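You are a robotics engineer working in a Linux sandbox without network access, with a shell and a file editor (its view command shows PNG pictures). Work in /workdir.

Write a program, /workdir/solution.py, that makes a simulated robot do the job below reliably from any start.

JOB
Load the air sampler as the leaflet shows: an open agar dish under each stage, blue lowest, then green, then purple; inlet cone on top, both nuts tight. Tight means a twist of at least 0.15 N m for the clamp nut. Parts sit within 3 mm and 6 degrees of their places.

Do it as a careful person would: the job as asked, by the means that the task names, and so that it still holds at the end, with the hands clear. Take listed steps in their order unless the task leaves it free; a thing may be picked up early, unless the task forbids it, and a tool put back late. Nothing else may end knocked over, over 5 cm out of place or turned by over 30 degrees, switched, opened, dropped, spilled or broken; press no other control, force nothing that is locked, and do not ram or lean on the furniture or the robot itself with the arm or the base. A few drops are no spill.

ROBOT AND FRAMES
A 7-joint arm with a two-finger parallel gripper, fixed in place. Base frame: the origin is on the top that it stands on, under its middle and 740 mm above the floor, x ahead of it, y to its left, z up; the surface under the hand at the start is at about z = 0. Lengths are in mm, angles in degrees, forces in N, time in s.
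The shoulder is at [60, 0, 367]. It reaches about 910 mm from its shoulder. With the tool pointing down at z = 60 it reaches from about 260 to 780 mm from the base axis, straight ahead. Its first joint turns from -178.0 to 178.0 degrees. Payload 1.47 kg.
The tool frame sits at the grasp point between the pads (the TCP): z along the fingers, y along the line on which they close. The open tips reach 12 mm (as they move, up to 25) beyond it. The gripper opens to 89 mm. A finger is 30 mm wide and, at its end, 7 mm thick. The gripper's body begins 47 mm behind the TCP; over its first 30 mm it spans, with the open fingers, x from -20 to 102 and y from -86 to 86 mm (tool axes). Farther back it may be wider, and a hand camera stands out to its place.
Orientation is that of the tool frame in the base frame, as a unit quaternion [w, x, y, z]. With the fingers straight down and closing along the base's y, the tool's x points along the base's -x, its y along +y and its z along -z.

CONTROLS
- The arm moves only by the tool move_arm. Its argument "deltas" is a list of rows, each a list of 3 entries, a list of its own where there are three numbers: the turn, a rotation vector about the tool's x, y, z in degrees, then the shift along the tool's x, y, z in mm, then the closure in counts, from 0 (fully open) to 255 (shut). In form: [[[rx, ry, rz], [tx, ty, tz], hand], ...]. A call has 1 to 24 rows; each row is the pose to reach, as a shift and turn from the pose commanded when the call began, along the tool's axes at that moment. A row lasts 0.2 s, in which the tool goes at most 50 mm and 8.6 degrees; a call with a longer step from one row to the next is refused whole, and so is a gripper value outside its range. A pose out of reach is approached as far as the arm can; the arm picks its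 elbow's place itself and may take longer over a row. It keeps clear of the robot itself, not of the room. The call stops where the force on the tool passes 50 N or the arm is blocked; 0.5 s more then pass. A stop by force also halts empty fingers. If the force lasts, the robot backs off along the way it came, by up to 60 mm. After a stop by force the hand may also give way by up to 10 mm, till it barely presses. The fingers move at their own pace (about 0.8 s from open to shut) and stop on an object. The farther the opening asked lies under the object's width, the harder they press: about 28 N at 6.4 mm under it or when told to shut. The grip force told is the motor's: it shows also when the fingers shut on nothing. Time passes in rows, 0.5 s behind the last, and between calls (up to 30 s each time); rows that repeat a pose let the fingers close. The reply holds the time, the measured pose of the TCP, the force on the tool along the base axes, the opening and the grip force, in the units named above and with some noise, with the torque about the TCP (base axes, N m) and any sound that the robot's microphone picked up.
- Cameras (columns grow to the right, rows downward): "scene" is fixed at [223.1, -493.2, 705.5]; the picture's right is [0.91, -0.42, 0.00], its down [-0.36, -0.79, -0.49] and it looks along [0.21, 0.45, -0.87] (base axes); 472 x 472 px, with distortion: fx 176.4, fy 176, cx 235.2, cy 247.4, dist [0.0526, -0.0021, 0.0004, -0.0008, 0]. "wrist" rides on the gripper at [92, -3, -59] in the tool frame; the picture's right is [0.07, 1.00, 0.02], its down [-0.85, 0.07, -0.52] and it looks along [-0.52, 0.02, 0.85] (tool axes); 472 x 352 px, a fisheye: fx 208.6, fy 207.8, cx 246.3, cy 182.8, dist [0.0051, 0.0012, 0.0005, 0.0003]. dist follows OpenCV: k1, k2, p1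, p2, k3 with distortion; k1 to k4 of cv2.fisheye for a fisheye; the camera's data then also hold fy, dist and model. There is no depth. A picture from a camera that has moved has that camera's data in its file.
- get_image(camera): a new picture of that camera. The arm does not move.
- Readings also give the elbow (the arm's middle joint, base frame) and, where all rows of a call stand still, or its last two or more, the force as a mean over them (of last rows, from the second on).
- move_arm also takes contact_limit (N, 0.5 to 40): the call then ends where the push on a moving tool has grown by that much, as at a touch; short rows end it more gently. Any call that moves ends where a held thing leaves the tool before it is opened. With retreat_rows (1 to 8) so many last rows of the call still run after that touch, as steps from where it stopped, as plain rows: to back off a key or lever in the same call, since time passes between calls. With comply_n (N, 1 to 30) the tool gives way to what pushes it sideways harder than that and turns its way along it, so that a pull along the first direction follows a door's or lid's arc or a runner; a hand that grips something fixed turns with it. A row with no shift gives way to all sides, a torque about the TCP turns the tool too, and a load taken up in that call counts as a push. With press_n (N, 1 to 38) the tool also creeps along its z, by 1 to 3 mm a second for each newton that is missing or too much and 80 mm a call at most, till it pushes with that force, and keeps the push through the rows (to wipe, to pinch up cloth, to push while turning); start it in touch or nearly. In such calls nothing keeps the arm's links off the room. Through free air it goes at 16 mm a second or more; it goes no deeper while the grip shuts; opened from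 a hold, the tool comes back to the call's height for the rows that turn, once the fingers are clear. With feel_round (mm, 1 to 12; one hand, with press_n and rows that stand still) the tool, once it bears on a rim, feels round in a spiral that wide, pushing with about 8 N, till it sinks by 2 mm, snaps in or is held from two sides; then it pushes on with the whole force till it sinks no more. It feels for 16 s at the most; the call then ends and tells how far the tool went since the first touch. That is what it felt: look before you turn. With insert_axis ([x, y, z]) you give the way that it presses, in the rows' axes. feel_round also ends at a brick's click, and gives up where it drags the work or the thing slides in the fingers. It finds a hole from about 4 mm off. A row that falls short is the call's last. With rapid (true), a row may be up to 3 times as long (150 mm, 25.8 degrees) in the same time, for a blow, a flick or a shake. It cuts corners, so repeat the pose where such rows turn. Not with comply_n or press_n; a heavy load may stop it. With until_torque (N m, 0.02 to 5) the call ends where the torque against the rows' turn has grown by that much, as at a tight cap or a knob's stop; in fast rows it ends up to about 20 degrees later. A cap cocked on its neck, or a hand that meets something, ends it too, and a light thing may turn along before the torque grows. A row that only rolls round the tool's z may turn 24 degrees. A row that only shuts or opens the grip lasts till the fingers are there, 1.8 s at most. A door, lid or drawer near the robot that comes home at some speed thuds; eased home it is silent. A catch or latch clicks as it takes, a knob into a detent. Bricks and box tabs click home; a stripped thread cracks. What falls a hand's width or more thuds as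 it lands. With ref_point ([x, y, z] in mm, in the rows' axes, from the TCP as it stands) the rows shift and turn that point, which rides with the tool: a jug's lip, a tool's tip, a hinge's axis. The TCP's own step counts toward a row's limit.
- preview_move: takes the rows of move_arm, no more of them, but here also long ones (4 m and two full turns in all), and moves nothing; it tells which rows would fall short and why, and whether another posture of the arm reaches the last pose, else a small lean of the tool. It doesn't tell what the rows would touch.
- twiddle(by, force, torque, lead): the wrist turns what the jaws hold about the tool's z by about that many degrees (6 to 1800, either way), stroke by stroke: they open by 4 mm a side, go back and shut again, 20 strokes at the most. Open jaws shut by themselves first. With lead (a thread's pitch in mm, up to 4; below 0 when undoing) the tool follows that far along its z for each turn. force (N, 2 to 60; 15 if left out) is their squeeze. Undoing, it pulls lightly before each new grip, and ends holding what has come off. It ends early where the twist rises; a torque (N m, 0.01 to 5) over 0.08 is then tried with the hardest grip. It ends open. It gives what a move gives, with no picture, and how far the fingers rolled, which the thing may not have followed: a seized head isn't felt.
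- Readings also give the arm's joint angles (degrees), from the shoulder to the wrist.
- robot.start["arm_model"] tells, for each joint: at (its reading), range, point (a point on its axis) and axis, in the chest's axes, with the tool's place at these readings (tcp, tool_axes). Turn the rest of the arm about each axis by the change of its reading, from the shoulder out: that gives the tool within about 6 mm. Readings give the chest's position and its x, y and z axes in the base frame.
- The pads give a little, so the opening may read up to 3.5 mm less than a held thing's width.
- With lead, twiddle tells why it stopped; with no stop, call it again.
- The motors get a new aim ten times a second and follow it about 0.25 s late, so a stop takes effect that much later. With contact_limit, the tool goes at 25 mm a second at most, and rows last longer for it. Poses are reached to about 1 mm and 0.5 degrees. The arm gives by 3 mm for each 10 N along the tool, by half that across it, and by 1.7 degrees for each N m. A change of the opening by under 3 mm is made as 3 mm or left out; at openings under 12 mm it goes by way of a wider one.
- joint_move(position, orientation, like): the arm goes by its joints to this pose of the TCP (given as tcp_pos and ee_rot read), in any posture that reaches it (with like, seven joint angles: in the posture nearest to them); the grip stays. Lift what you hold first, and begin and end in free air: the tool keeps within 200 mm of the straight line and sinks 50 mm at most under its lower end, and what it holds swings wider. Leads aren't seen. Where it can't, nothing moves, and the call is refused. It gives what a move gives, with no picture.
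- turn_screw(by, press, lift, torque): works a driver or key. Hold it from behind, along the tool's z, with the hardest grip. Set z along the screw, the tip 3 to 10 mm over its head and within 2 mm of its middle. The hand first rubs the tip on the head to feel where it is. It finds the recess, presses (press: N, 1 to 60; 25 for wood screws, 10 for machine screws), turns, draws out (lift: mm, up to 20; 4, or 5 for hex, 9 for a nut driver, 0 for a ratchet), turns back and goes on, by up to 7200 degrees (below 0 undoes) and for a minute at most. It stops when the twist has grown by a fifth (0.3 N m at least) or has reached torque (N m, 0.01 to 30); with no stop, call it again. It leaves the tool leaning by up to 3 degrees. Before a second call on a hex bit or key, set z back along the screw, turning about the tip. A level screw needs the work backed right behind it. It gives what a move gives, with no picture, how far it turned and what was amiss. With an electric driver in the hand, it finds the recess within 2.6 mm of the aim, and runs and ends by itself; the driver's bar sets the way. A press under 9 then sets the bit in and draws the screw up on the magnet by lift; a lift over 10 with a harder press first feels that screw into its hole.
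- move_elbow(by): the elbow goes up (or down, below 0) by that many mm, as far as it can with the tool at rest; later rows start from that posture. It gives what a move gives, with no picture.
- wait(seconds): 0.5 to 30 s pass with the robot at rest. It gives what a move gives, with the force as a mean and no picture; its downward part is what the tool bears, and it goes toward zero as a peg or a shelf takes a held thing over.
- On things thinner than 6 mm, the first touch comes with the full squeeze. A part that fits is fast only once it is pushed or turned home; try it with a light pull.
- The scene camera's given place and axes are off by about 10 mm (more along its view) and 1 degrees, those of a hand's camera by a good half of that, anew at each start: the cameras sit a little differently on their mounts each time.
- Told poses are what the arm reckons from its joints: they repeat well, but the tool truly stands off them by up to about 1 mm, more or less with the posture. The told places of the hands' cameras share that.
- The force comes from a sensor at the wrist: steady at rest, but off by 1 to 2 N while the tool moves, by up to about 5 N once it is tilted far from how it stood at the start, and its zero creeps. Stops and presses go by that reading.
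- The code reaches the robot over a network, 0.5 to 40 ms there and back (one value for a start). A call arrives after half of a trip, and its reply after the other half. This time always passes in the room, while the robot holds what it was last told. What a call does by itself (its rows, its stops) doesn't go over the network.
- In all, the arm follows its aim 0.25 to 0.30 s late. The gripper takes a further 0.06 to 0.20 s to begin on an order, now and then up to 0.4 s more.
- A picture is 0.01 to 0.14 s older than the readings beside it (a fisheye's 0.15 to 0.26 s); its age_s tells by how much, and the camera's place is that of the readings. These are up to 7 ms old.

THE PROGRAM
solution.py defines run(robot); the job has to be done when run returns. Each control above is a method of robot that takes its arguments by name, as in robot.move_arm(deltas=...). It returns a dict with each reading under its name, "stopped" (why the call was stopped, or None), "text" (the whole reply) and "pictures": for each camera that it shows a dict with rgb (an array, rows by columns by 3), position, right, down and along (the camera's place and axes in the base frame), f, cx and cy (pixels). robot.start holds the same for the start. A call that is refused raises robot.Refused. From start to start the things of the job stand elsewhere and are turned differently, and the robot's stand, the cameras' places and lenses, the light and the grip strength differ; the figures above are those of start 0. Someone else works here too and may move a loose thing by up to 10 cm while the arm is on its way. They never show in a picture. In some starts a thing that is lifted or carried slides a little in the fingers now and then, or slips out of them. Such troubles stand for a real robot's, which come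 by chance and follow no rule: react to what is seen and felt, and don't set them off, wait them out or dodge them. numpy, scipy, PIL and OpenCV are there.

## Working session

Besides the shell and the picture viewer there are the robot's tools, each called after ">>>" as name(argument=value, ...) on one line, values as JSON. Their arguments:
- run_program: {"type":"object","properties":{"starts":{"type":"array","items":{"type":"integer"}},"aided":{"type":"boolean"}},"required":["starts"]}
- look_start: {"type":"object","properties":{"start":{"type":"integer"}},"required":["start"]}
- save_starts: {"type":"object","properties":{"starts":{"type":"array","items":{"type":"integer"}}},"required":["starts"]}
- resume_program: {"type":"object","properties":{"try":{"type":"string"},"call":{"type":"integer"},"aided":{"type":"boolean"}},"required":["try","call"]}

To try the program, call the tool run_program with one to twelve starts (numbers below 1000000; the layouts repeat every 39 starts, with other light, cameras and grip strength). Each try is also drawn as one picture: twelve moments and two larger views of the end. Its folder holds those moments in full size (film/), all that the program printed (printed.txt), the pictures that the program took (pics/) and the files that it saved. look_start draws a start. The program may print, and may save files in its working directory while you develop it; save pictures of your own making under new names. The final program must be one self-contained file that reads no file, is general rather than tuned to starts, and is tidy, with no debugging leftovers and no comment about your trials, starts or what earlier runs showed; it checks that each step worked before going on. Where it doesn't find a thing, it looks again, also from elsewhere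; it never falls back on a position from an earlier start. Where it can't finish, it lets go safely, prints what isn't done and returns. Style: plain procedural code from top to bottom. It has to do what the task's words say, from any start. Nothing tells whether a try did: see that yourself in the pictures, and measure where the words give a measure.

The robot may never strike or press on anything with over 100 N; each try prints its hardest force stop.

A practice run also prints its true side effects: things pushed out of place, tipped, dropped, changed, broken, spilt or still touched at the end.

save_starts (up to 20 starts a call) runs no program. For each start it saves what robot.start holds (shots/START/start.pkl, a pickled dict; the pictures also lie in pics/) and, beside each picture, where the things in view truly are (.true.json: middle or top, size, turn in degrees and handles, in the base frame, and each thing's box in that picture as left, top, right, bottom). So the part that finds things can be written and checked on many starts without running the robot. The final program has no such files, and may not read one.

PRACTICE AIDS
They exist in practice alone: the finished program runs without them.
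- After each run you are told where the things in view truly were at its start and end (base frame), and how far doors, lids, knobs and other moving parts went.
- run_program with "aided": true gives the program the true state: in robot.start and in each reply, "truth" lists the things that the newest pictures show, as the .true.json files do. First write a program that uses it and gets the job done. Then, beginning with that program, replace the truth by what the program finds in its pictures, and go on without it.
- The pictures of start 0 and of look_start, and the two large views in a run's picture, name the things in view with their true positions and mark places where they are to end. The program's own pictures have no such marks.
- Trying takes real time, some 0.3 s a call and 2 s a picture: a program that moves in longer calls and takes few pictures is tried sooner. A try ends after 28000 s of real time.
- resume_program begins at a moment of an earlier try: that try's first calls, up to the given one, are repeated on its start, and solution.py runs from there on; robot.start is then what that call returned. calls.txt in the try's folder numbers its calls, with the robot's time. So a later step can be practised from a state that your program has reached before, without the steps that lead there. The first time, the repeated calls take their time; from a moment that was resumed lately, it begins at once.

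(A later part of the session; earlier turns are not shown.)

```bash
cd /workdir && cat src/20_motion.py src/30_camera.py src/40_vision.py
```

```text
# ---------------------------------------------------------------- moving

def call(control, **arguments):
    """Use one of the robot's controls and keep its readings."""
    rig["reading"] = getattr(rig["robot"], control)(**arguments)
    return rig["reading"]


def tool_now():
    w, x, y, z = rig["reading"]["ee_rot"]
    return frame(rig["reading"]["tcp_pos"], Rotation.from_quat([x, y, z, w]).as_matrix())


def joints_now():
    return np.array(rig["reading"]["joint angles"], float)


def row(spin=(0, 0, 0), shift=(0, 0, 0)):
    return [[float(v) for v in spin], [float(v) for v in shift], int(round(np.interp(rig["opening"], OPENINGS, COUNTS)))]


def way_to(tool):
    """The turn and the shift, in the tool's axes, that lead to a pose."""
    change = np.linalg.inv(tool_now()) @ tool
    return Rotation.from_matrix(change[:3, :3]).as_rotvec(degrees=True), change[:3, 3]


def glide(tool, step=25, **guards):
    """Go straight to a pose in rows of the given length; tell whether nothing stopped the arm."""
    while True:
        spin, shift = way_to(tool)
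        count = int(max(length(shift) / step, length(spin) / 6)) + 1
        rows = [row(spin * k / count, shift * k / count) for k in range(1, count + 1)]
        if call("move_arm", deltas=rows[:24], **guards)["stopped"]:
            return False
        if count <= 24:
            return True


def set_jaws(opening):
    """Drive the jaws to an opening with the arm at rest, and give the opening reached."""
    rig["opening"] = opening
    return call("move_arm", deltas=[row()] * 3)["opening"]


def in_reach(tools):
    """Whether the arm can pass straight through these poses from where it is."""
    return "fall short" not in rig["robot"].preview_move(deltas=[row(*way_to(tool)) for tool in tools])["text"]


def hop(joints):
    """Go by the joints to a posture, in parts short enough to follow the planned line; tell whether it went."""
    parts = 1 + int(np.abs(joints - joints_now())[:6].max() / 70)
    for like in np.linspace(joints_now(), joints, parts + 1)[1:]:
        _, _, tcp, axes = arm_at(like)
        try:
            reply = call("joint_move", position=tcp.tolist(), like=like.tolist(),
                         orientation=np.roll(Rotation.from_matrix(axes).as_quat(), 1).tolist())
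        except rig["robot"].Refused:
            return False
        if reply["stopped"]:
            return False
    return True


def travel(goal):
    """Go to a posture by a route that clears everything known; tell whether the arm got there."""
    barred = []
    for _ in range(5):
        balls = hand_balls(rig["reading"]["opening"])
        if rig["held"]:
            balls = np.vstack([balls, part_balls(rig["held"], rig["in hand"])])
        route = plan_route(joints_now(), goal, balls, barred)
        if route is None:
            return False
        for a, b in zip(route, route[1:]):
            if not hop(b):
                barred.append((a, b))
                break
        else:
            return True
    return False


# ---------------------------------------------------------------- the wrist camera

def look():
    """Let the arm come to rest and take a picture."""
    call("wait", seconds=0.5)
    return make_view(rig["robot"].get_image(camera="wrist")["pictures"]["wrist"], tool_now(), rig["reading"]["opening"])


def make_view(picture, tool, opening):
    """A picture balanced to a grey table, with its camera's data."""
    axes = Rotation.from_matrix(np.column_stack([picture["right"], picture["down"], picture["along"]])).as_matrix()
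    view = {"told": frame(picture["position"], axes), "tool": tool, "opening": opening, "lens": list(picture["dist"][:4]),
            "focus": np.array([picture["f"], picture["fy"]]), "middle": np.array([picture["cx"], picture["cy"]])}
    rgb = np.asarray(picture["rgb"], np.float32)
    lit = (cv2.blur(rgb.max(2), (5, 5)) > 14).astype(np.uint8)
    inside = cv2.fillConvexPoly(0 * lit, cv2.convexHull(cv2.findNonZero(lit)), 1)
    view["inside"] = cv2.erode(inside, np.ones((7, 7)), borderValue=0).astype(np.float32)
    view["rgb"] = cv2.GaussianBlur(rgb / np.median(rgb[beside_hand(view) > 0], axis=0), (0, 0), 0.7)
    view["edges"] = edge_field(view["rgb"])
    return view


def beside_hand(view):
    """A mask of the pixels that the hand does not cover."""
    mask = view["inside"].copy()
    for ball in hand_balls(view["opening"]):
        centre = placed(view["tool"], ball[:3])
        if ball[2] > -100 and abs(ball[0]) < 30:
            size = 4 + 1.15 * view["focus"][0] * ball[3] / length(centre - view["told"][:3, 3])
            cv2.circle(mask, pixels(view, centre).astype(int).tolist(), int(size), 0, -1)
    return mask


def camera(view):
    """Where the camera truly was: its told pose, set right by the calibration of its mount."""
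    return view["told"] @ rig["mount"]


def pixels(view, points):
    local = placed(np.linalg.inv(camera(view)), points)
    off_axis = np.hypot(local[..., 0], local[..., 1]) + 1e-9
    angle = np.arctan2(off_axis, local[..., 2])
    radius = angle * np.polyval(view["lens"][::-1] + [1], angle * angle)
    return local[..., :2] * (radius / off_axis)[..., None] * view["focus"] + view["middle"]


def sample(image, where, how=cv2.INTER_LINEAR):
    return cv2.remap(image, where.astype(np.float32), None, how)


# ---------------------------------------------------------------- outlines, and finding and fitting them

def ring(radius, z, x=0, first=0, last=360):
    """Points along a level arc, each with its tangent."""
    count = max(10, int(radius * (last - first) / 170))
    axes = turn("z", first + (last - first) * (np.arange(count) + 0.5) / count)
    return np.hstack([axes[:, :, 0] * radius + (x, 0, z), axes[:, :, 1]])


def bar(a, b, count):
    """Points along a straight edge, each with its tangent."""
    along = np.subtract(b, a)
    return np.array([[*(a + along * (k + 0.5) / count), *(along / length(along))] for k in range(count)])


def outline(name, eye=None):
    """The edges of a shape in its own frame as they show from the eye; without one, those that show from all round."""
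    edges, posts = [], []
    side = 0 if eye is None else heading(eye)
    near, far = (0, side - 88, side + 88), (0, side + 92, side + 268)
    if name in ("stage", "cone"):
        low, high = (7, 17) if name == "stage" else (0, 10)
        for s in (1, -1):
            edges += [ring(3.3, high, 50 * s)] + [ring(9.75, z, 50 * s, -10 - 90 * s, 190 - 90 * s) for z in (low, high)]
            edges += [bar((31 * s, y, z), (45 * s, y, z), 5) for y in (8.8, -8.8) for z in (low, high)]
    if name == "stage":
        edges += [ring(30, 24), ring(30, 0), ring(26.1, 24, *near), ring(26.1, 24 if eye is None else 20.4, *far)]
        posts = [(0, 30, 1, 23)]
    elif name == "cone":
        edges += [ring(12.5, 50), ring(9.1, 50), ring(30, 10), ring(30, 0)]
        posts = [(0, 12.5, 26, 49)]
    elif name == "nut":
        edges, posts = [ring(13.5, 16.7), ring(2.8, 16.7), ring(13.4, 5)], [(0, 13.5, 5, 17)]
    elif name == "dish":
        edges = [ring(22.8, 10)] if eye is None else [ring(24.1, 6.1, *far), ring(22.6, 13, *near), ring(24.8, 0.9, *near)]
    elif name == "jar":
        edges = [ring(26.5, 106)]
    elif name == "pump":
        edges, posts = [ring(30, 62), ring(26.2, 62)], [(50, 3, 66, 155), (-50, 3, 66, 155)]
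        for s in (1, -1):
            edges += [bar((-70, 59.2 * s, 45.7), (70, 59.2 * s, 45.7), 24), bar((74.3 * s, -55, 45.7), (74.3 * s, 55, 45.7), 20)]
    elif name == "leaflet":
        return np.vstack([bar((0, -210, 3), (0, 210, 3), 16)] + [bar((0, y, 3), (100, y, 179), 8) for y in (210, -210)])
    elif name == "fingers":
        return np.vstack([edge for y in (44.6, -44) for edge in (
            bar((15.2, y, 10), (-14.1, y, 10), 10), bar((-14.1, y, 8), (-14.1, y, -16), 8), bar((15.2, 1.02 * y, 10), (15.2, 1.14 * y, 10), 4))])
    if eye is None:
        return np.vstack([edge for edge in edges if edge[0, 2] >= 10])
    for x, radius, low, high in posts:
        away = np.subtract(eye, (x, 0, 0))[:2]
        if length(away) > 1.2 * radius:
            sides = heading(away) + np.degrees(np.arccos(radius / length(away))) * np.array([1, -1])
            edges += [bar(p + (x, 0, low), p + (x, 0, high), (high - low) // 3) for p in turn("z", sides)[:, :, 0] * radius]
    return np.vstack(edges)


def in_sight(view, points, solid, heights=(1, 2, 4, 7, 11, 16, 22, 29, 37, 46, 58, 72, 90, 110)):
    """Whether the lines from points up to the camera pass all blocks."""
    sight = camera(view)[:3, 3] - points
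    shares = np.minimum(np.array(heights) / np.maximum(sight[..., 2:], 30), 0.9)
    return gaps(points[..., None, :] + sight[..., None, :] * shares[..., None], 0, solid).min(-1) > -0.1


def edge_field(rgb):
    """For each pixel the direction of its edge, as a doubled angle, of a length between 0 (none) and 1 (clear)."""
    shade = np.log(rgb + 0.15)
    gx, gy = cv2.Scharr(shade, -1, 1, 0, scale=1 / 32), cv2.Scharr(shade, -1, 0, 1, scale=1 / 32)
    xx, yy, xy = (cv2.transform(product, np.full((1, 3), 1 / 3)) for product in (gx * gx, gy * gy, gx * gy))
    return np.stack([xx - yy, 2 * xy]) / (xx + yy + 0.03 ** 2)


def mark_field(rgb, kind, cell):
    """For each pixel, how well it agrees with a thing's mark: its hue, or darker than what lies round it."""
    red, green, blue = cv2.split(np.log(rgb + 0.08))
    if kind in HUES:
        strength, hue = cv2.cartToPolar(red - green, blue - (red + green) / 2, angleInDegrees=True)
        return np.clip(strength / 0.25 - 0.4, 0, 1) * np.clip(3 - np.abs(wrap(hue - HUES[kind])) / 11, 0, 1)
    size = int(21 / cell) * 2 + 1
    return np.clip((cv2.morphologyEx(green, cv2.MORPH_CLOSE, np.ones((size, size))) - green - 0.1) / 0.7, 0, 1.4)


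def seen_from_above(views, weights, grid, height, feature):
    """The weighted mean over the views of a feature of their pictures, each laid onto a level plane."""
    points = np.dstack([grid, np.full(grid.shape[:2], rig["table"] + height)])
    return sum(feature(sample(view["rgb"], pixels(view, points))) * weight for view, weight in zip(views, weights))


def view_weights(views, grid, height, solid):
    """How much each view has to say on each cell of a level grid; the shares add up to nearly 1 where it is well seen."""
    points = np.dstack([grid, np.full(grid.shape[:2], rig["table"] + height)])[1::3, 1::3]
    weights = []
    for view in views:
        sight = camera(view)[:3, 3] - points
        sharpness = (400 * np.maximum(sight[..., 2], 0) / length(sight) ** 2) ** 2
        weight = sharpness * sample(beside_hand(view), pixels(view, points)) * in_sight(view, points, solid, (25, 55, 85))
        weights.append(cv2.resize(weight.astype(np.float32), grid.shape[1::-1]))
    return np.array(weights) / (sum(weights) + 0.04)


def table_grid(centre, half, cell):
    """Cells round a point, a multiple of three of them each way."""
    steps = [cell * np.arange(-3 * (h // (3 * cell)), 3 * (h // (3 * cell))) for h in np.broadcast_to(half, 2)]
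    return np.dstack(np.meshgrid(centre[0] + steps[0], centre[1] + steps[1]))


def gather(fields, offsets, factors):
    """The sum of the fields, each taken at the offsets (in cells) and times its factor there."""
    offsets = np.round(offsets).astype(int)
    edge = np.abs(offsets).max()
    rows, columns = fields[0].shape
    total = np.zeros((rows, columns), np.float32)
    for field, column in zip(fields, factors):
        field = np.pad(field, edge)
        for (x, y), factor in zip(offsets + edge, column):
            cv2.scaleAdd(field[y:y + rows, x:x + columns], float(factor), total, total)
    return total


def search(kind, views, centre, half, others, count=1):
    """The likeliest places of a kind of thing on the table round a point, clear of the others, each with its score."""
    name = SHAPES.get(kind, kind)
    cell = 4 if kind == "leaflet" else 2 if np.max(half) < 250 else 3
    grid = table_grid(centre, half, cell)
    edges = outline(name)
    solid = blocks([STAND] + [t for t in others if t["kind"] == "pump"])
    weights = view_weights(views, grid, edges[:, 2].mean(), solid)
    views, weights = [v for v, w in zip(views, weights) if w.max() > 0.1], [w for w in weights if w.max() > 0.1]
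    if not views:
        return []
    levels = [(edges[edges[:, 2] == z], seen_from_above(views, weights, grid, z, edge_field)) for z in np.unique(edges[:, 2])]
    yaws = {"stage": range(0, 180, 6), "cone": range(0, 180, 6), "pump": range(0, 180, 3), "leaflet": np.arange(-100, 100, 1.5)}
    best, best_yaw = np.full(grid.shape[:2], -1, np.float32), np.zeros(grid.shape[:2])
    for yaw in yaws.get(name, [0]):
        score = 0
        for level, field in levels:
            doubled = 2 * np.radians(heading(level[:, 3:].T) + yaw + 90)
            score += gather(field, level[:, :2] @ turn("z", -yaw)[:2, :2] / cell, np.array([np.cos(doubled), np.sin(doubled)]) / len(edges))
        best_yaw[score > best] = yaw
        best = np.maximum(best, score)
    if name in MARKS:
        height, on, beside = MARKS[name]
        field = seen_from_above(views, weights, grid, height, lambda rgb: mark_field(rgb, kind, cell))
        on, beside = (np.vstack([ring(r, 0)[:, :2] for r in radii]) / cell for radii in (on, beside))
        mark = gather([field], on, [np.ones(len(on)) / len(on)]) - gather([field], beside, [np.ones(len(beside)) / len(beside)])
        best = (best + mark / 2) * np.clip(mark / 0.15, 0, 1)
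    found, taken = [], blocks([STAND] + others)
    for _ in range(80):
        peak = np.unravel_index(best.argmax(), best.shape)
        thing = {"kind": kind, "pose": upright(*grid[peak], rig["table"], best_yaw[peak]), "score": best[peak]}
        best[length(grid - grid[peak]) < 12] = -1
        if gaps(thing["pose"][:3, 3] + (0, 0, 9), 0, taken) > 8:
            found.append(thing)
            if len(found) == count:
                break
    return found


def edge_misses(view, pose, edges, reach):
    """Look across each edge for its likeness in the picture: the miss in pixels, its rate with the pose, and a weight."""
    steps = np.vstack([np.zeros(3), np.eye(3)])[:, None] * 0.1
    spots = pixels(view, placed(pose, edges[:, :3] + steps))
    rates = (spots[1:] - spots[0]).transpose(1, 2, 0) / 0.1
    across = np.einsum("nij,nj->ni", rates, edges[:, 3:])[:, ::-1] * (1, -1)
    across /= length(across)[:, None] + 1e-9
    offsets = np.arange(-reach - 0.75, reach + 0.8, 0.25)
    profile = sample(view["rgb"], spots[0][:, None] + across[:, None] * offsets[:, None], cv2.INTER_LANCZOS4)
    slope, offsets = length(profile[:, 4:] - profile[:, :-4]), offsets[3:-3]
    crest = (slope[:, 1:-1] >= slope[:, :-2]) & (slope[:, 1:-1] > slope[:, 2:])
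    peak = (crest * slope[:, 1:-1] * np.exp(-(offsets / reach) ** 2)).argmax(1)
    each = np.arange(len(edges))
    before, top, after = (slope[each, peak + k] for k in range(3))
    misses = offsets[peak] + 0.125 * np.clip((after - before) / (2 * top - before - after + 1e-9), -1, 1)
    apart = (spots[0] + across * misses[:, None])[:, None] - spots[0]
    rivals = (length(apart) < 3) & (np.abs(across @ across.T) > 0.9) & (np.abs((apart * across).sum(2)) < np.abs(misses)[:, None] - 0.4 * reach)
    contrast = (crest[each, peak] & ~rivals.any(1)) * top / (profile.mean((1, 2)) + 0.3)
    push = np.einsum("ni,nij->nj", across, rates)
    return misses, np.hstack([push, np.radians(np.cross(edges[:, :3], push))]), contrast ** 2 / (contrast ** 2 + 0.06 ** 2)


def visible_edges(view, thing):
    """The edges of a thing that a view shows, past itself, the other things and the hand."""
    edges = outline(shape(thing), placed(np.linalg.inv(thing["pose"]), camera(view)[:3, 3]))
    points = placed(thing["pose"], edges[:, :3])
    shown = sample(view["inside"] if thing is rig["held"] else beside_hand(view), pixels(view, points)[None])[0] > 0.9
    shown &= in_sight(view, points, blocks([thing])) | (gaps(points, 0, blocks([thing])) < -0.8)
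    if shown.any() and thing is not rig["held"]:
        near = [t for t in things if t is not thing and t["kind"] != "leaflet" and length((t["pose"] - thing["pose"])[:2, 3]) < 220]
        shown &= in_sight(view, points, blocks([STAND] + near))
    return edges[shown]


def likeness(thing, view):
    """How well the picture's edges follow the outline of a thing, from about 0 (not at all) to 1."""
    edges = visible_edges(view, thing)
    if len(edges) < 8:
        return 0.0
    spots = pixels(view, placed(thing["pose"], edges[:, :3]))
    doubled = 2 * np.radians(heading((pixels(view, placed(thing["pose"], edges[:, :3] + edges[:, 3:] / 10)) - spots).T) + 90)
    field = np.array([sample(part, spots[None])[0] for part in view["edges"]])
    return (field * [np.cos(doubled), np.sin(doubled)]).sum() / (len(edges) + 4)


def twist_map(pose):
    """Turns a small shift and turn given in one frame into the same in another, in which the first has this pose."""
    axes, lever = pose[:3, :3], np.radians(np.cross(pose[:3, 3], pose[:3, :3].T).T)
    return np.block([[axes, lever], [np.zeros((3, 3)), axes]])


def fit(bodies, views, spread=(9, 9, 0.05, 0.01, 0.01, 9), reaches=(5, 4, 3, 2, 2, 1.5, 1.5, 1.5), calibrate=False):
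    """Shift and turn things, each within its spread, till their outlines lie on the pictures' edges.

    With calibrate, the camera's mount and the table's height are set right along with them.
    """
    sightings = [(i, j, visible_edges(view, thing)) for i, thing in enumerate(bodies) for j, view in enumerate(views)
                 if length((view["told"] - thing["pose"])[:2, 3]) < 150 + view["told"][2, 3]]
    sightings = [sighting for sighting in sightings if len(sighting[2]) > 8]
    sigma = np.r_[np.array([5, 5, 8, 0.6, 0.6, 0.6, 10]) * (1 if calibrate else 1e-4), np.tile(spread, len(bodies)),
                  np.tile([0.3, 0.3, 0.3, 0.05, 0.05, 0.05], len(views)) * (1 if len(views) > 1 else 1e-3)]
    total = np.zeros(len(sigma))
    for reach in reaches:
        normal, pull = np.diag(sigma ** -2.0), -total / sigma ** 2
        for i, j, edges in sightings + [(None, j, outline("fingers")) for j in range(len(views)) if calibrate]:
            pose = views[j]["tool"] if i is None else bodies[i]["pose"]
            by_camera = -twist_map(np.linalg.inv(pose) @ camera(views[j]))
            share = np.zeros((6, len(sigma)))
            share[:, :6] = by_camera
            if i is not None:
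                sway = slice(7 + 6 * (len(bodies) + j), 13 + 6 * (len(bodies) + j))
                share[:3, 6], share[:, 7 + 6 * i:13 + 6 * i], share[:, sway] = pose[2, :3], np.eye(6), by_camera
                pose = pose @ nudge(by_camera @ total[sway])
            misses, rates, weights = edge_misses(views[j], pose, edges, reach)
            rates, weights = rates @ share, 2 * weights / (1 + (3 * misses / reach) ** 2)
            normal += rates.T @ (rates * weights[:, None])
            pull += rates.T @ (misses * weights)
        step = np.linalg.solve(normal, pull)
        total += step
        rig["mount"], rig["table"] = rig["mount"] @ nudge(step), rig["table"] + step[6]
        for i, thing in enumerate(bodies):
            thing["pose"] = moved(thing["pose"], (0, 0, step[6])) @ nudge(step[7 + 6 * i:])


def calibrate_on_fingers(views):
    """Find how the camera sits on its mount from the open fingers, which stand dark in every picture."""
    view, shade = views[0], np.mean([view["rgb"].mean(2) for view in views], axis=0)
    edge = outline("fingers")[:, :3]
    inward = np.column_stack([0 * edge[:, 0], 2 * np.sign(edge[:, 1]), -2 * (edge[:, 0] > 15)])
    shifts = np.mgrid[-15:16:1.5, -15:16:1.5, -27:28:3].reshape(3, -1).T
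    outer, inner = (sample(shade, pixels(view, placed(view["tool"], edge + side) - shifts[:, None] @ camera(view)[:3, :3].T))
                    for side in (-inward, inward))
    rig["mount"] = rig["mount"] @ frame(shifts[np.log((outer + 0.1) / (inner + 0.1)).mean(1).argmax()])
    fit([], views, calibrate=True)
```

```bash
cd /workdir && cat dev/build.sh dev/truth.py dev/collect.py dev/lib.py dev/t2.py dev/t6.py; ls runs | tail -30
```

```text
#!/bin/bash
# usage: build.sh [extra files appended]
cd /workdir; cat src/[0-9]*.py "$@" > solution.py
NAMES={'blood agar dish':'dish','fine sieve stage':'blue','medium sieve stage':'green','coarse sieve stage':'purple','inlet cone':'cone','clamp nut':'nut','sampler pump':'pump','leaflet':'leaflet'}
def true_thing(t):
    k=NAMES.get(t['name'])
    if not k: return None
    P=upright(*t['centre'][:2],t['foot_top_z'][0],t['yaw'])
    if k=='leaflet':
        P=P@upright(0,0,0,90)
        if P[:2,0]@P[:2,3]<0: P=P@upright(0,0,0,180)
        P=P@frame((-96,0,0))
    return dict(kind=k,pose=P,tilt=t['tilt'])
def merge_truth(lst,into):
    for t in lst:
        t=true_thing(t)
        if t and not any(o['kind']==t['kind'] and length(o['pose'][:3,3]-t['pose'][:3,3])<4 for o in into): into.append(t)

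import pickle
LOG=[]
def shot(tag):
    call("wait", seconds=0.5); r=rig['robot'].get_image(camera='wrist')
    LOG.append(dict(tag=tag,pic=r['pictures']['wrist'],tool=tool_now(),opening=rig['reading']['opening'],truth=r['truth'],q=joints_now()))
    return r['truth']
def retrue(tr):
    new=[]; merge_truth(tr,new)
    for n in new:
        if not any(o['kind']==n['kind'] and length(o['pose'][:3,3]-n['pose'][:3,3])<4 for o in things):
            c=[o for o in things if o['kind']==n['kind'] and not any(length(o['pose'][:3,3]-m['pose'][:3,3])<4 for m in new)]
            if c:
                o=min(c,key=lambda o:length(o['pose'][:3,3]-n['pose'][:3,3])); print('MOVED',o['kind'],o['pose'][:3,3],n['pose'][:3,3],heading(o['pose'][:3,0]),heading(n['pose'][:3,0]),'tcp',rig['reading']['tcp_pos']); o['pose']=n['pose']
def run(robot):
    np.set_printoptions(suppress=True,precision=1,linewidth=170)
    rig.update(robot=robot,reading=robot.start,opening=WIDE_OPEN,held=None,table=-5)
    try: body(robot)
    finally: pickle.dump(LOG,open('log.pkl','wb'))
def body(robot):
    t=tool_now(); glide(moved(t,(0,0,380-t[2,3])),45)
    b=heading(t[:3,3]-SHOULDER); t=tool_now(); t[:3,3]=over_table(b,340,380)[:3,3]; glide(t,45)
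    if not hop(postures(over_table(b,340,380))[0]): print('REFUSED first',joints_now())
    for b,r,p in [(b,340,0) for b in range(-120,81,40)]+[(b,400,-25) for b in range(80,-61,-35)]:
        if not hop(postures(over_table(b,r,330,0,p))[0]): print('REFUSED survey',b)
        merge_truth(shot('survey'),things)
    rig['table']=things[0]['pose'][2,3]
    if len(things)!=11: print('SEEN',[t['kind'] for t in things])
    pump=[t for t in things if t['kind']=='pump'][0]
    st=min((t for t in things if shape(t)=='stage'),key=lambda t:abs(length(t['pose'][:2,3]-SHOULDER[:2])-370))
    for t,z,tag in((st,150,'cal'),(pump,215,'pump')):
        for k in range(4):
            q=postures(frame(t['pose'][:3,3]+[0,0,z],tool_down(heading(t['pose'][:3,0])+90*k)))
            if len(q) and arm_gaps(q[:1],hand_balls(88),obstacles())[0]>25:
                if travel(q[0]): retrue(shot(tag))
                else: print('NOWAY',tag,q[0])
    for t in sorted(things,key=lambda t:heading(t['pose'][:3,3]-SHOULDER)):
        if t['kind'] in('pump','leaflet'): continue
        for g in grasps(t)[:6]:
            if abs(rig['opening']-g['opening'])>1: set_jaws(g['opening'])
            if not travel(g['joints']): print('NOWAY',t['kind'],t['pose'][:3,3],g['pitch'],g['joints'],g['room']); continue
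            retrue(shot('hover '+t['kind']))
            if not in_reach([g['tool']]+g['exit']): print('SHORT',t['kind'],t['pose'][:3,3],g['pitch'],g['joints'],g['room'],robot.preview_move(deltas=[row(*way_to(x)) for x in [g['tool']]+g['exit']])['text'][:150]); continue
            break
        else: print('NOGRASP',t['kind'],t['pose'][:3,3])
import glob,json,time,pickle,sys,os
for f in sorted(glob.glob('/workdir/src/[0-9]*.py'))+['/workdir/dev/truth.py']: exec(compile(open(f).read(),f,'exec'))
np.set_printoptions(suppress=True,precision=2,linewidth=190)
cv2.setNumThreads(1)
def mont(ims,w,out='/workdir/dev/v.png'):
    h=max(i.shape[0] for i in ims); W=max(i.shape[1] for i in ims)
    ims=[cv2.copyMakeBorder(i,0,h-i.shape[0],0,W-i.shape[1],cv2.BORDER_CONSTANT) for i in ims]
    while len(ims)%w: ims.append(ims[0]*0)
    cv2.imwrite(out,np.vstack([np.hstack(ims[i:i+w]) for i in range(0,len(ims),w)]))
def runs(pat='0*'):
    return sorted([d for d in glob.glob(f'/workdir/runs/{pat}') if os.path.exists(d+'/log.pkl')],key=lambda d:int(d.split('start')[1]))
def load(d):
    rig.update(mount=frame(),table=-5,held=None); things.clear()
    L=pickle.load(open(d+'/log.pkl','rb')); T=[]; V=[]
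    for l in L:
        if l['tag']=='survey' : merge_truth(l['truth'],T)
        else: merge_truth([t for t in l['truth'] if t['name']=='leaflet'],T)
        v=make_view(l['pic'],l['tool'],l['opening']); v.update(tag=l['tag'],raw=l['pic']['rgb'],truth=l['truth'],log=l); V.append(v)
    return V,T
def bgr(v,g=1): return np.ascontiguousarray(np.clip(255*(v['rgb'][...,::-1]*.55)**g,0,255).astype(np.uint8))
def vec(T): return np.r_[T[:3,3],Rotation.from_matrix(T[:3,:3]).as_rotvec(degrees=True)]
def crop(v,P,size=360,pad=10,draw=True,label='',g=.8):
    u=pixels(v,P); c=(u.max(0)+u.min(0))/2; h=(u.max(0)-u.min(0)).max()/2+pad; s=size/2/h
    im=cv2.warpAffine(bgr(v,g),np.array([[s,0,size/2-s*c[0]],[0,s,size/2-s*c[1]]]),(size,size),flags=cv2.INTER_CUBIC)
    if draw:
        for p in u: cv2.circle(im,tuple(int(round(a)) for a in size/2+s*(p-c)),1,(0,255,255),-1)
    cv2.putText(im,label,(3,14),0,.45,(0,0,255)); return im
def err(t,T):
    c=[o for o in T if o['kind']==t['kind']]
    if not c: return np.zeros(3)*np.nan
    o=min(c,key=lambda o:length((o['pose']-t['pose'])[:2,3]))
    return np.r_[(t['pose']-o['pose'])[:2,3],0 if t['kind'] in('dish','nut') else wrap(2*(heading(t['pose'][:3,0])-heading(o['pose'][:3,0])))/2]
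def refcal(d,V,dz=2.3):
    M,z=pickle.load(open(d+'/ref.pkl','rb')); v=V[0]
    rig['mount']=np.linalg.inv(v['told'])@moved(v['told']@M,-v['tool'][:3,2]*dz); rig['table']=z+dz
from lib import *
for d in runs(sys.argv[1])[int(sys.argv[2])::2]:
    V,T=load(d); S=[v for v in V if v['tag']=='survey']; t0=time.time()
    calibrate_on_fingers(S); m0=vec(rig['mount']); out=[]
    C,H=(340,50),(580,780)
    for k in('blue','green','purple'): things.extend(search(k,S,C,H,things))
    fit(things,S,calibrate=True); m1=vec(rig['mount']); z1=rig['table']; things.clear()
    for k,n in(('pump',1),('leaflet',1),('blue',1),('green',1),('purple',1),('cone',1),('dish',3),('nut',2),('jar',1)):
        f=search(k,S,C,H,things,n+1); things.extend(f[:n]); out.append(f"{k} {f[n-1]['score']:.2f}/{f[n]['score'] if len(f)>n else 0:.2f}"+''.join(f' BAD{err(t,T)}' for t in f[:n] if np.abs(err(t,T)).max()>7))
    B=[t for t in things if t['kind'] not in('leaflet','jar')]
    fit(B,S,calibrate=True); E=np.array([err(t,T) for t in B])
    print(d[-8:],m0,m1,vec(rig['mount']),'z',round(z1,2),round(rig['table'],2),T[0]['pose'][2,3],'maxerr',np.abs(E).max(0),round(time.time()-t0),'s\n    ',' '.join(out),flush=True)
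from lib import *
Z={}
for n,d in enumerate(runs(sys.argv[1])):
    V,T=load(d); refcal(d,V); things.extend(T)
    for v in V:
        if v['tag']=='survey': continue
        for t in T:
            if t['kind']=='leaflet': continue
            t['pose'][2,3]=rig['table']; r=length((v['told']-t['pose'])[:2,3]); fr=sample(beside_hand(v),pixels(v,placed(t['pose'],outline(shape(t))[:,:3]))[None]).mean()
            aim=bool(v['tag'].endswith(t['kind']) and length((v['tool']-t['pose'])[:2,3])<85)
            if not aim and (fr<.95 or r>1.1*v['told'][2,3] or len(visible_edges(v,t))<len(outline(shape(t)))*.8): continue
            things[:]=[o for o in T if o is not t]
            f=search(t['kind'],[v],t['pose'][:2,3],190,things,5)
            for x in f: fit([x],[v],reaches=(6,5,4,3,2,1.5)); x['l']=likeness(x,v)
            things[:]=T
            good=[(x['score']+x['l'],x['score'],x['l']) for x in f if length((x['pose']-t['pose'])[:2,3])<4]; bad=[(x['score']+x['l'],x['score'],x['l']) for x in f if length((x['pose']-t['pose'])[:2,3])>=(30 if t['kind']=='nut' else 60)]
            g,b=max(good+[(0,0,0)]),max(bad+[(0,0,0)])
            x=dict(kind=t['kind'],pose=moved(t['pose'],(20,15,0))); things[:]=[o for o in T if o is not t]; fit([x],[v]); e=likeness(x,v)*(length((x['pose']-t['pose'])[:2,3])>4); things[:]=T
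            Z.setdefault((shape(t),aim),[]).append((*g,*b,e))
            if g[0]<max(x['score']+x['l'] for x in f): print(d[-8:],v['tag'],t['kind'],aim,round(fr,2),round(r),np.array(g),np.array(b))
for k in sorted(Z): z=np.array(Z[k]); print(k,len(z),'sum',np.sort(z[:,0])[:3],np.sort(z[:,3])[-3:],'like',np.sort(z[:,2])[:4],np.median(z[:,2]).round(2),np.sort(z[:,5])[-3:],'shifted',np.sort(z[:,6])[-3:])
003_start0
004_start0
005_start0
006_start0
007_start0
009_start1
009_start10
009_start12
009_start13
009_start18
009_start2
009_start22
009_start3
009_start30
009_start35
009_start6
009_start9
```

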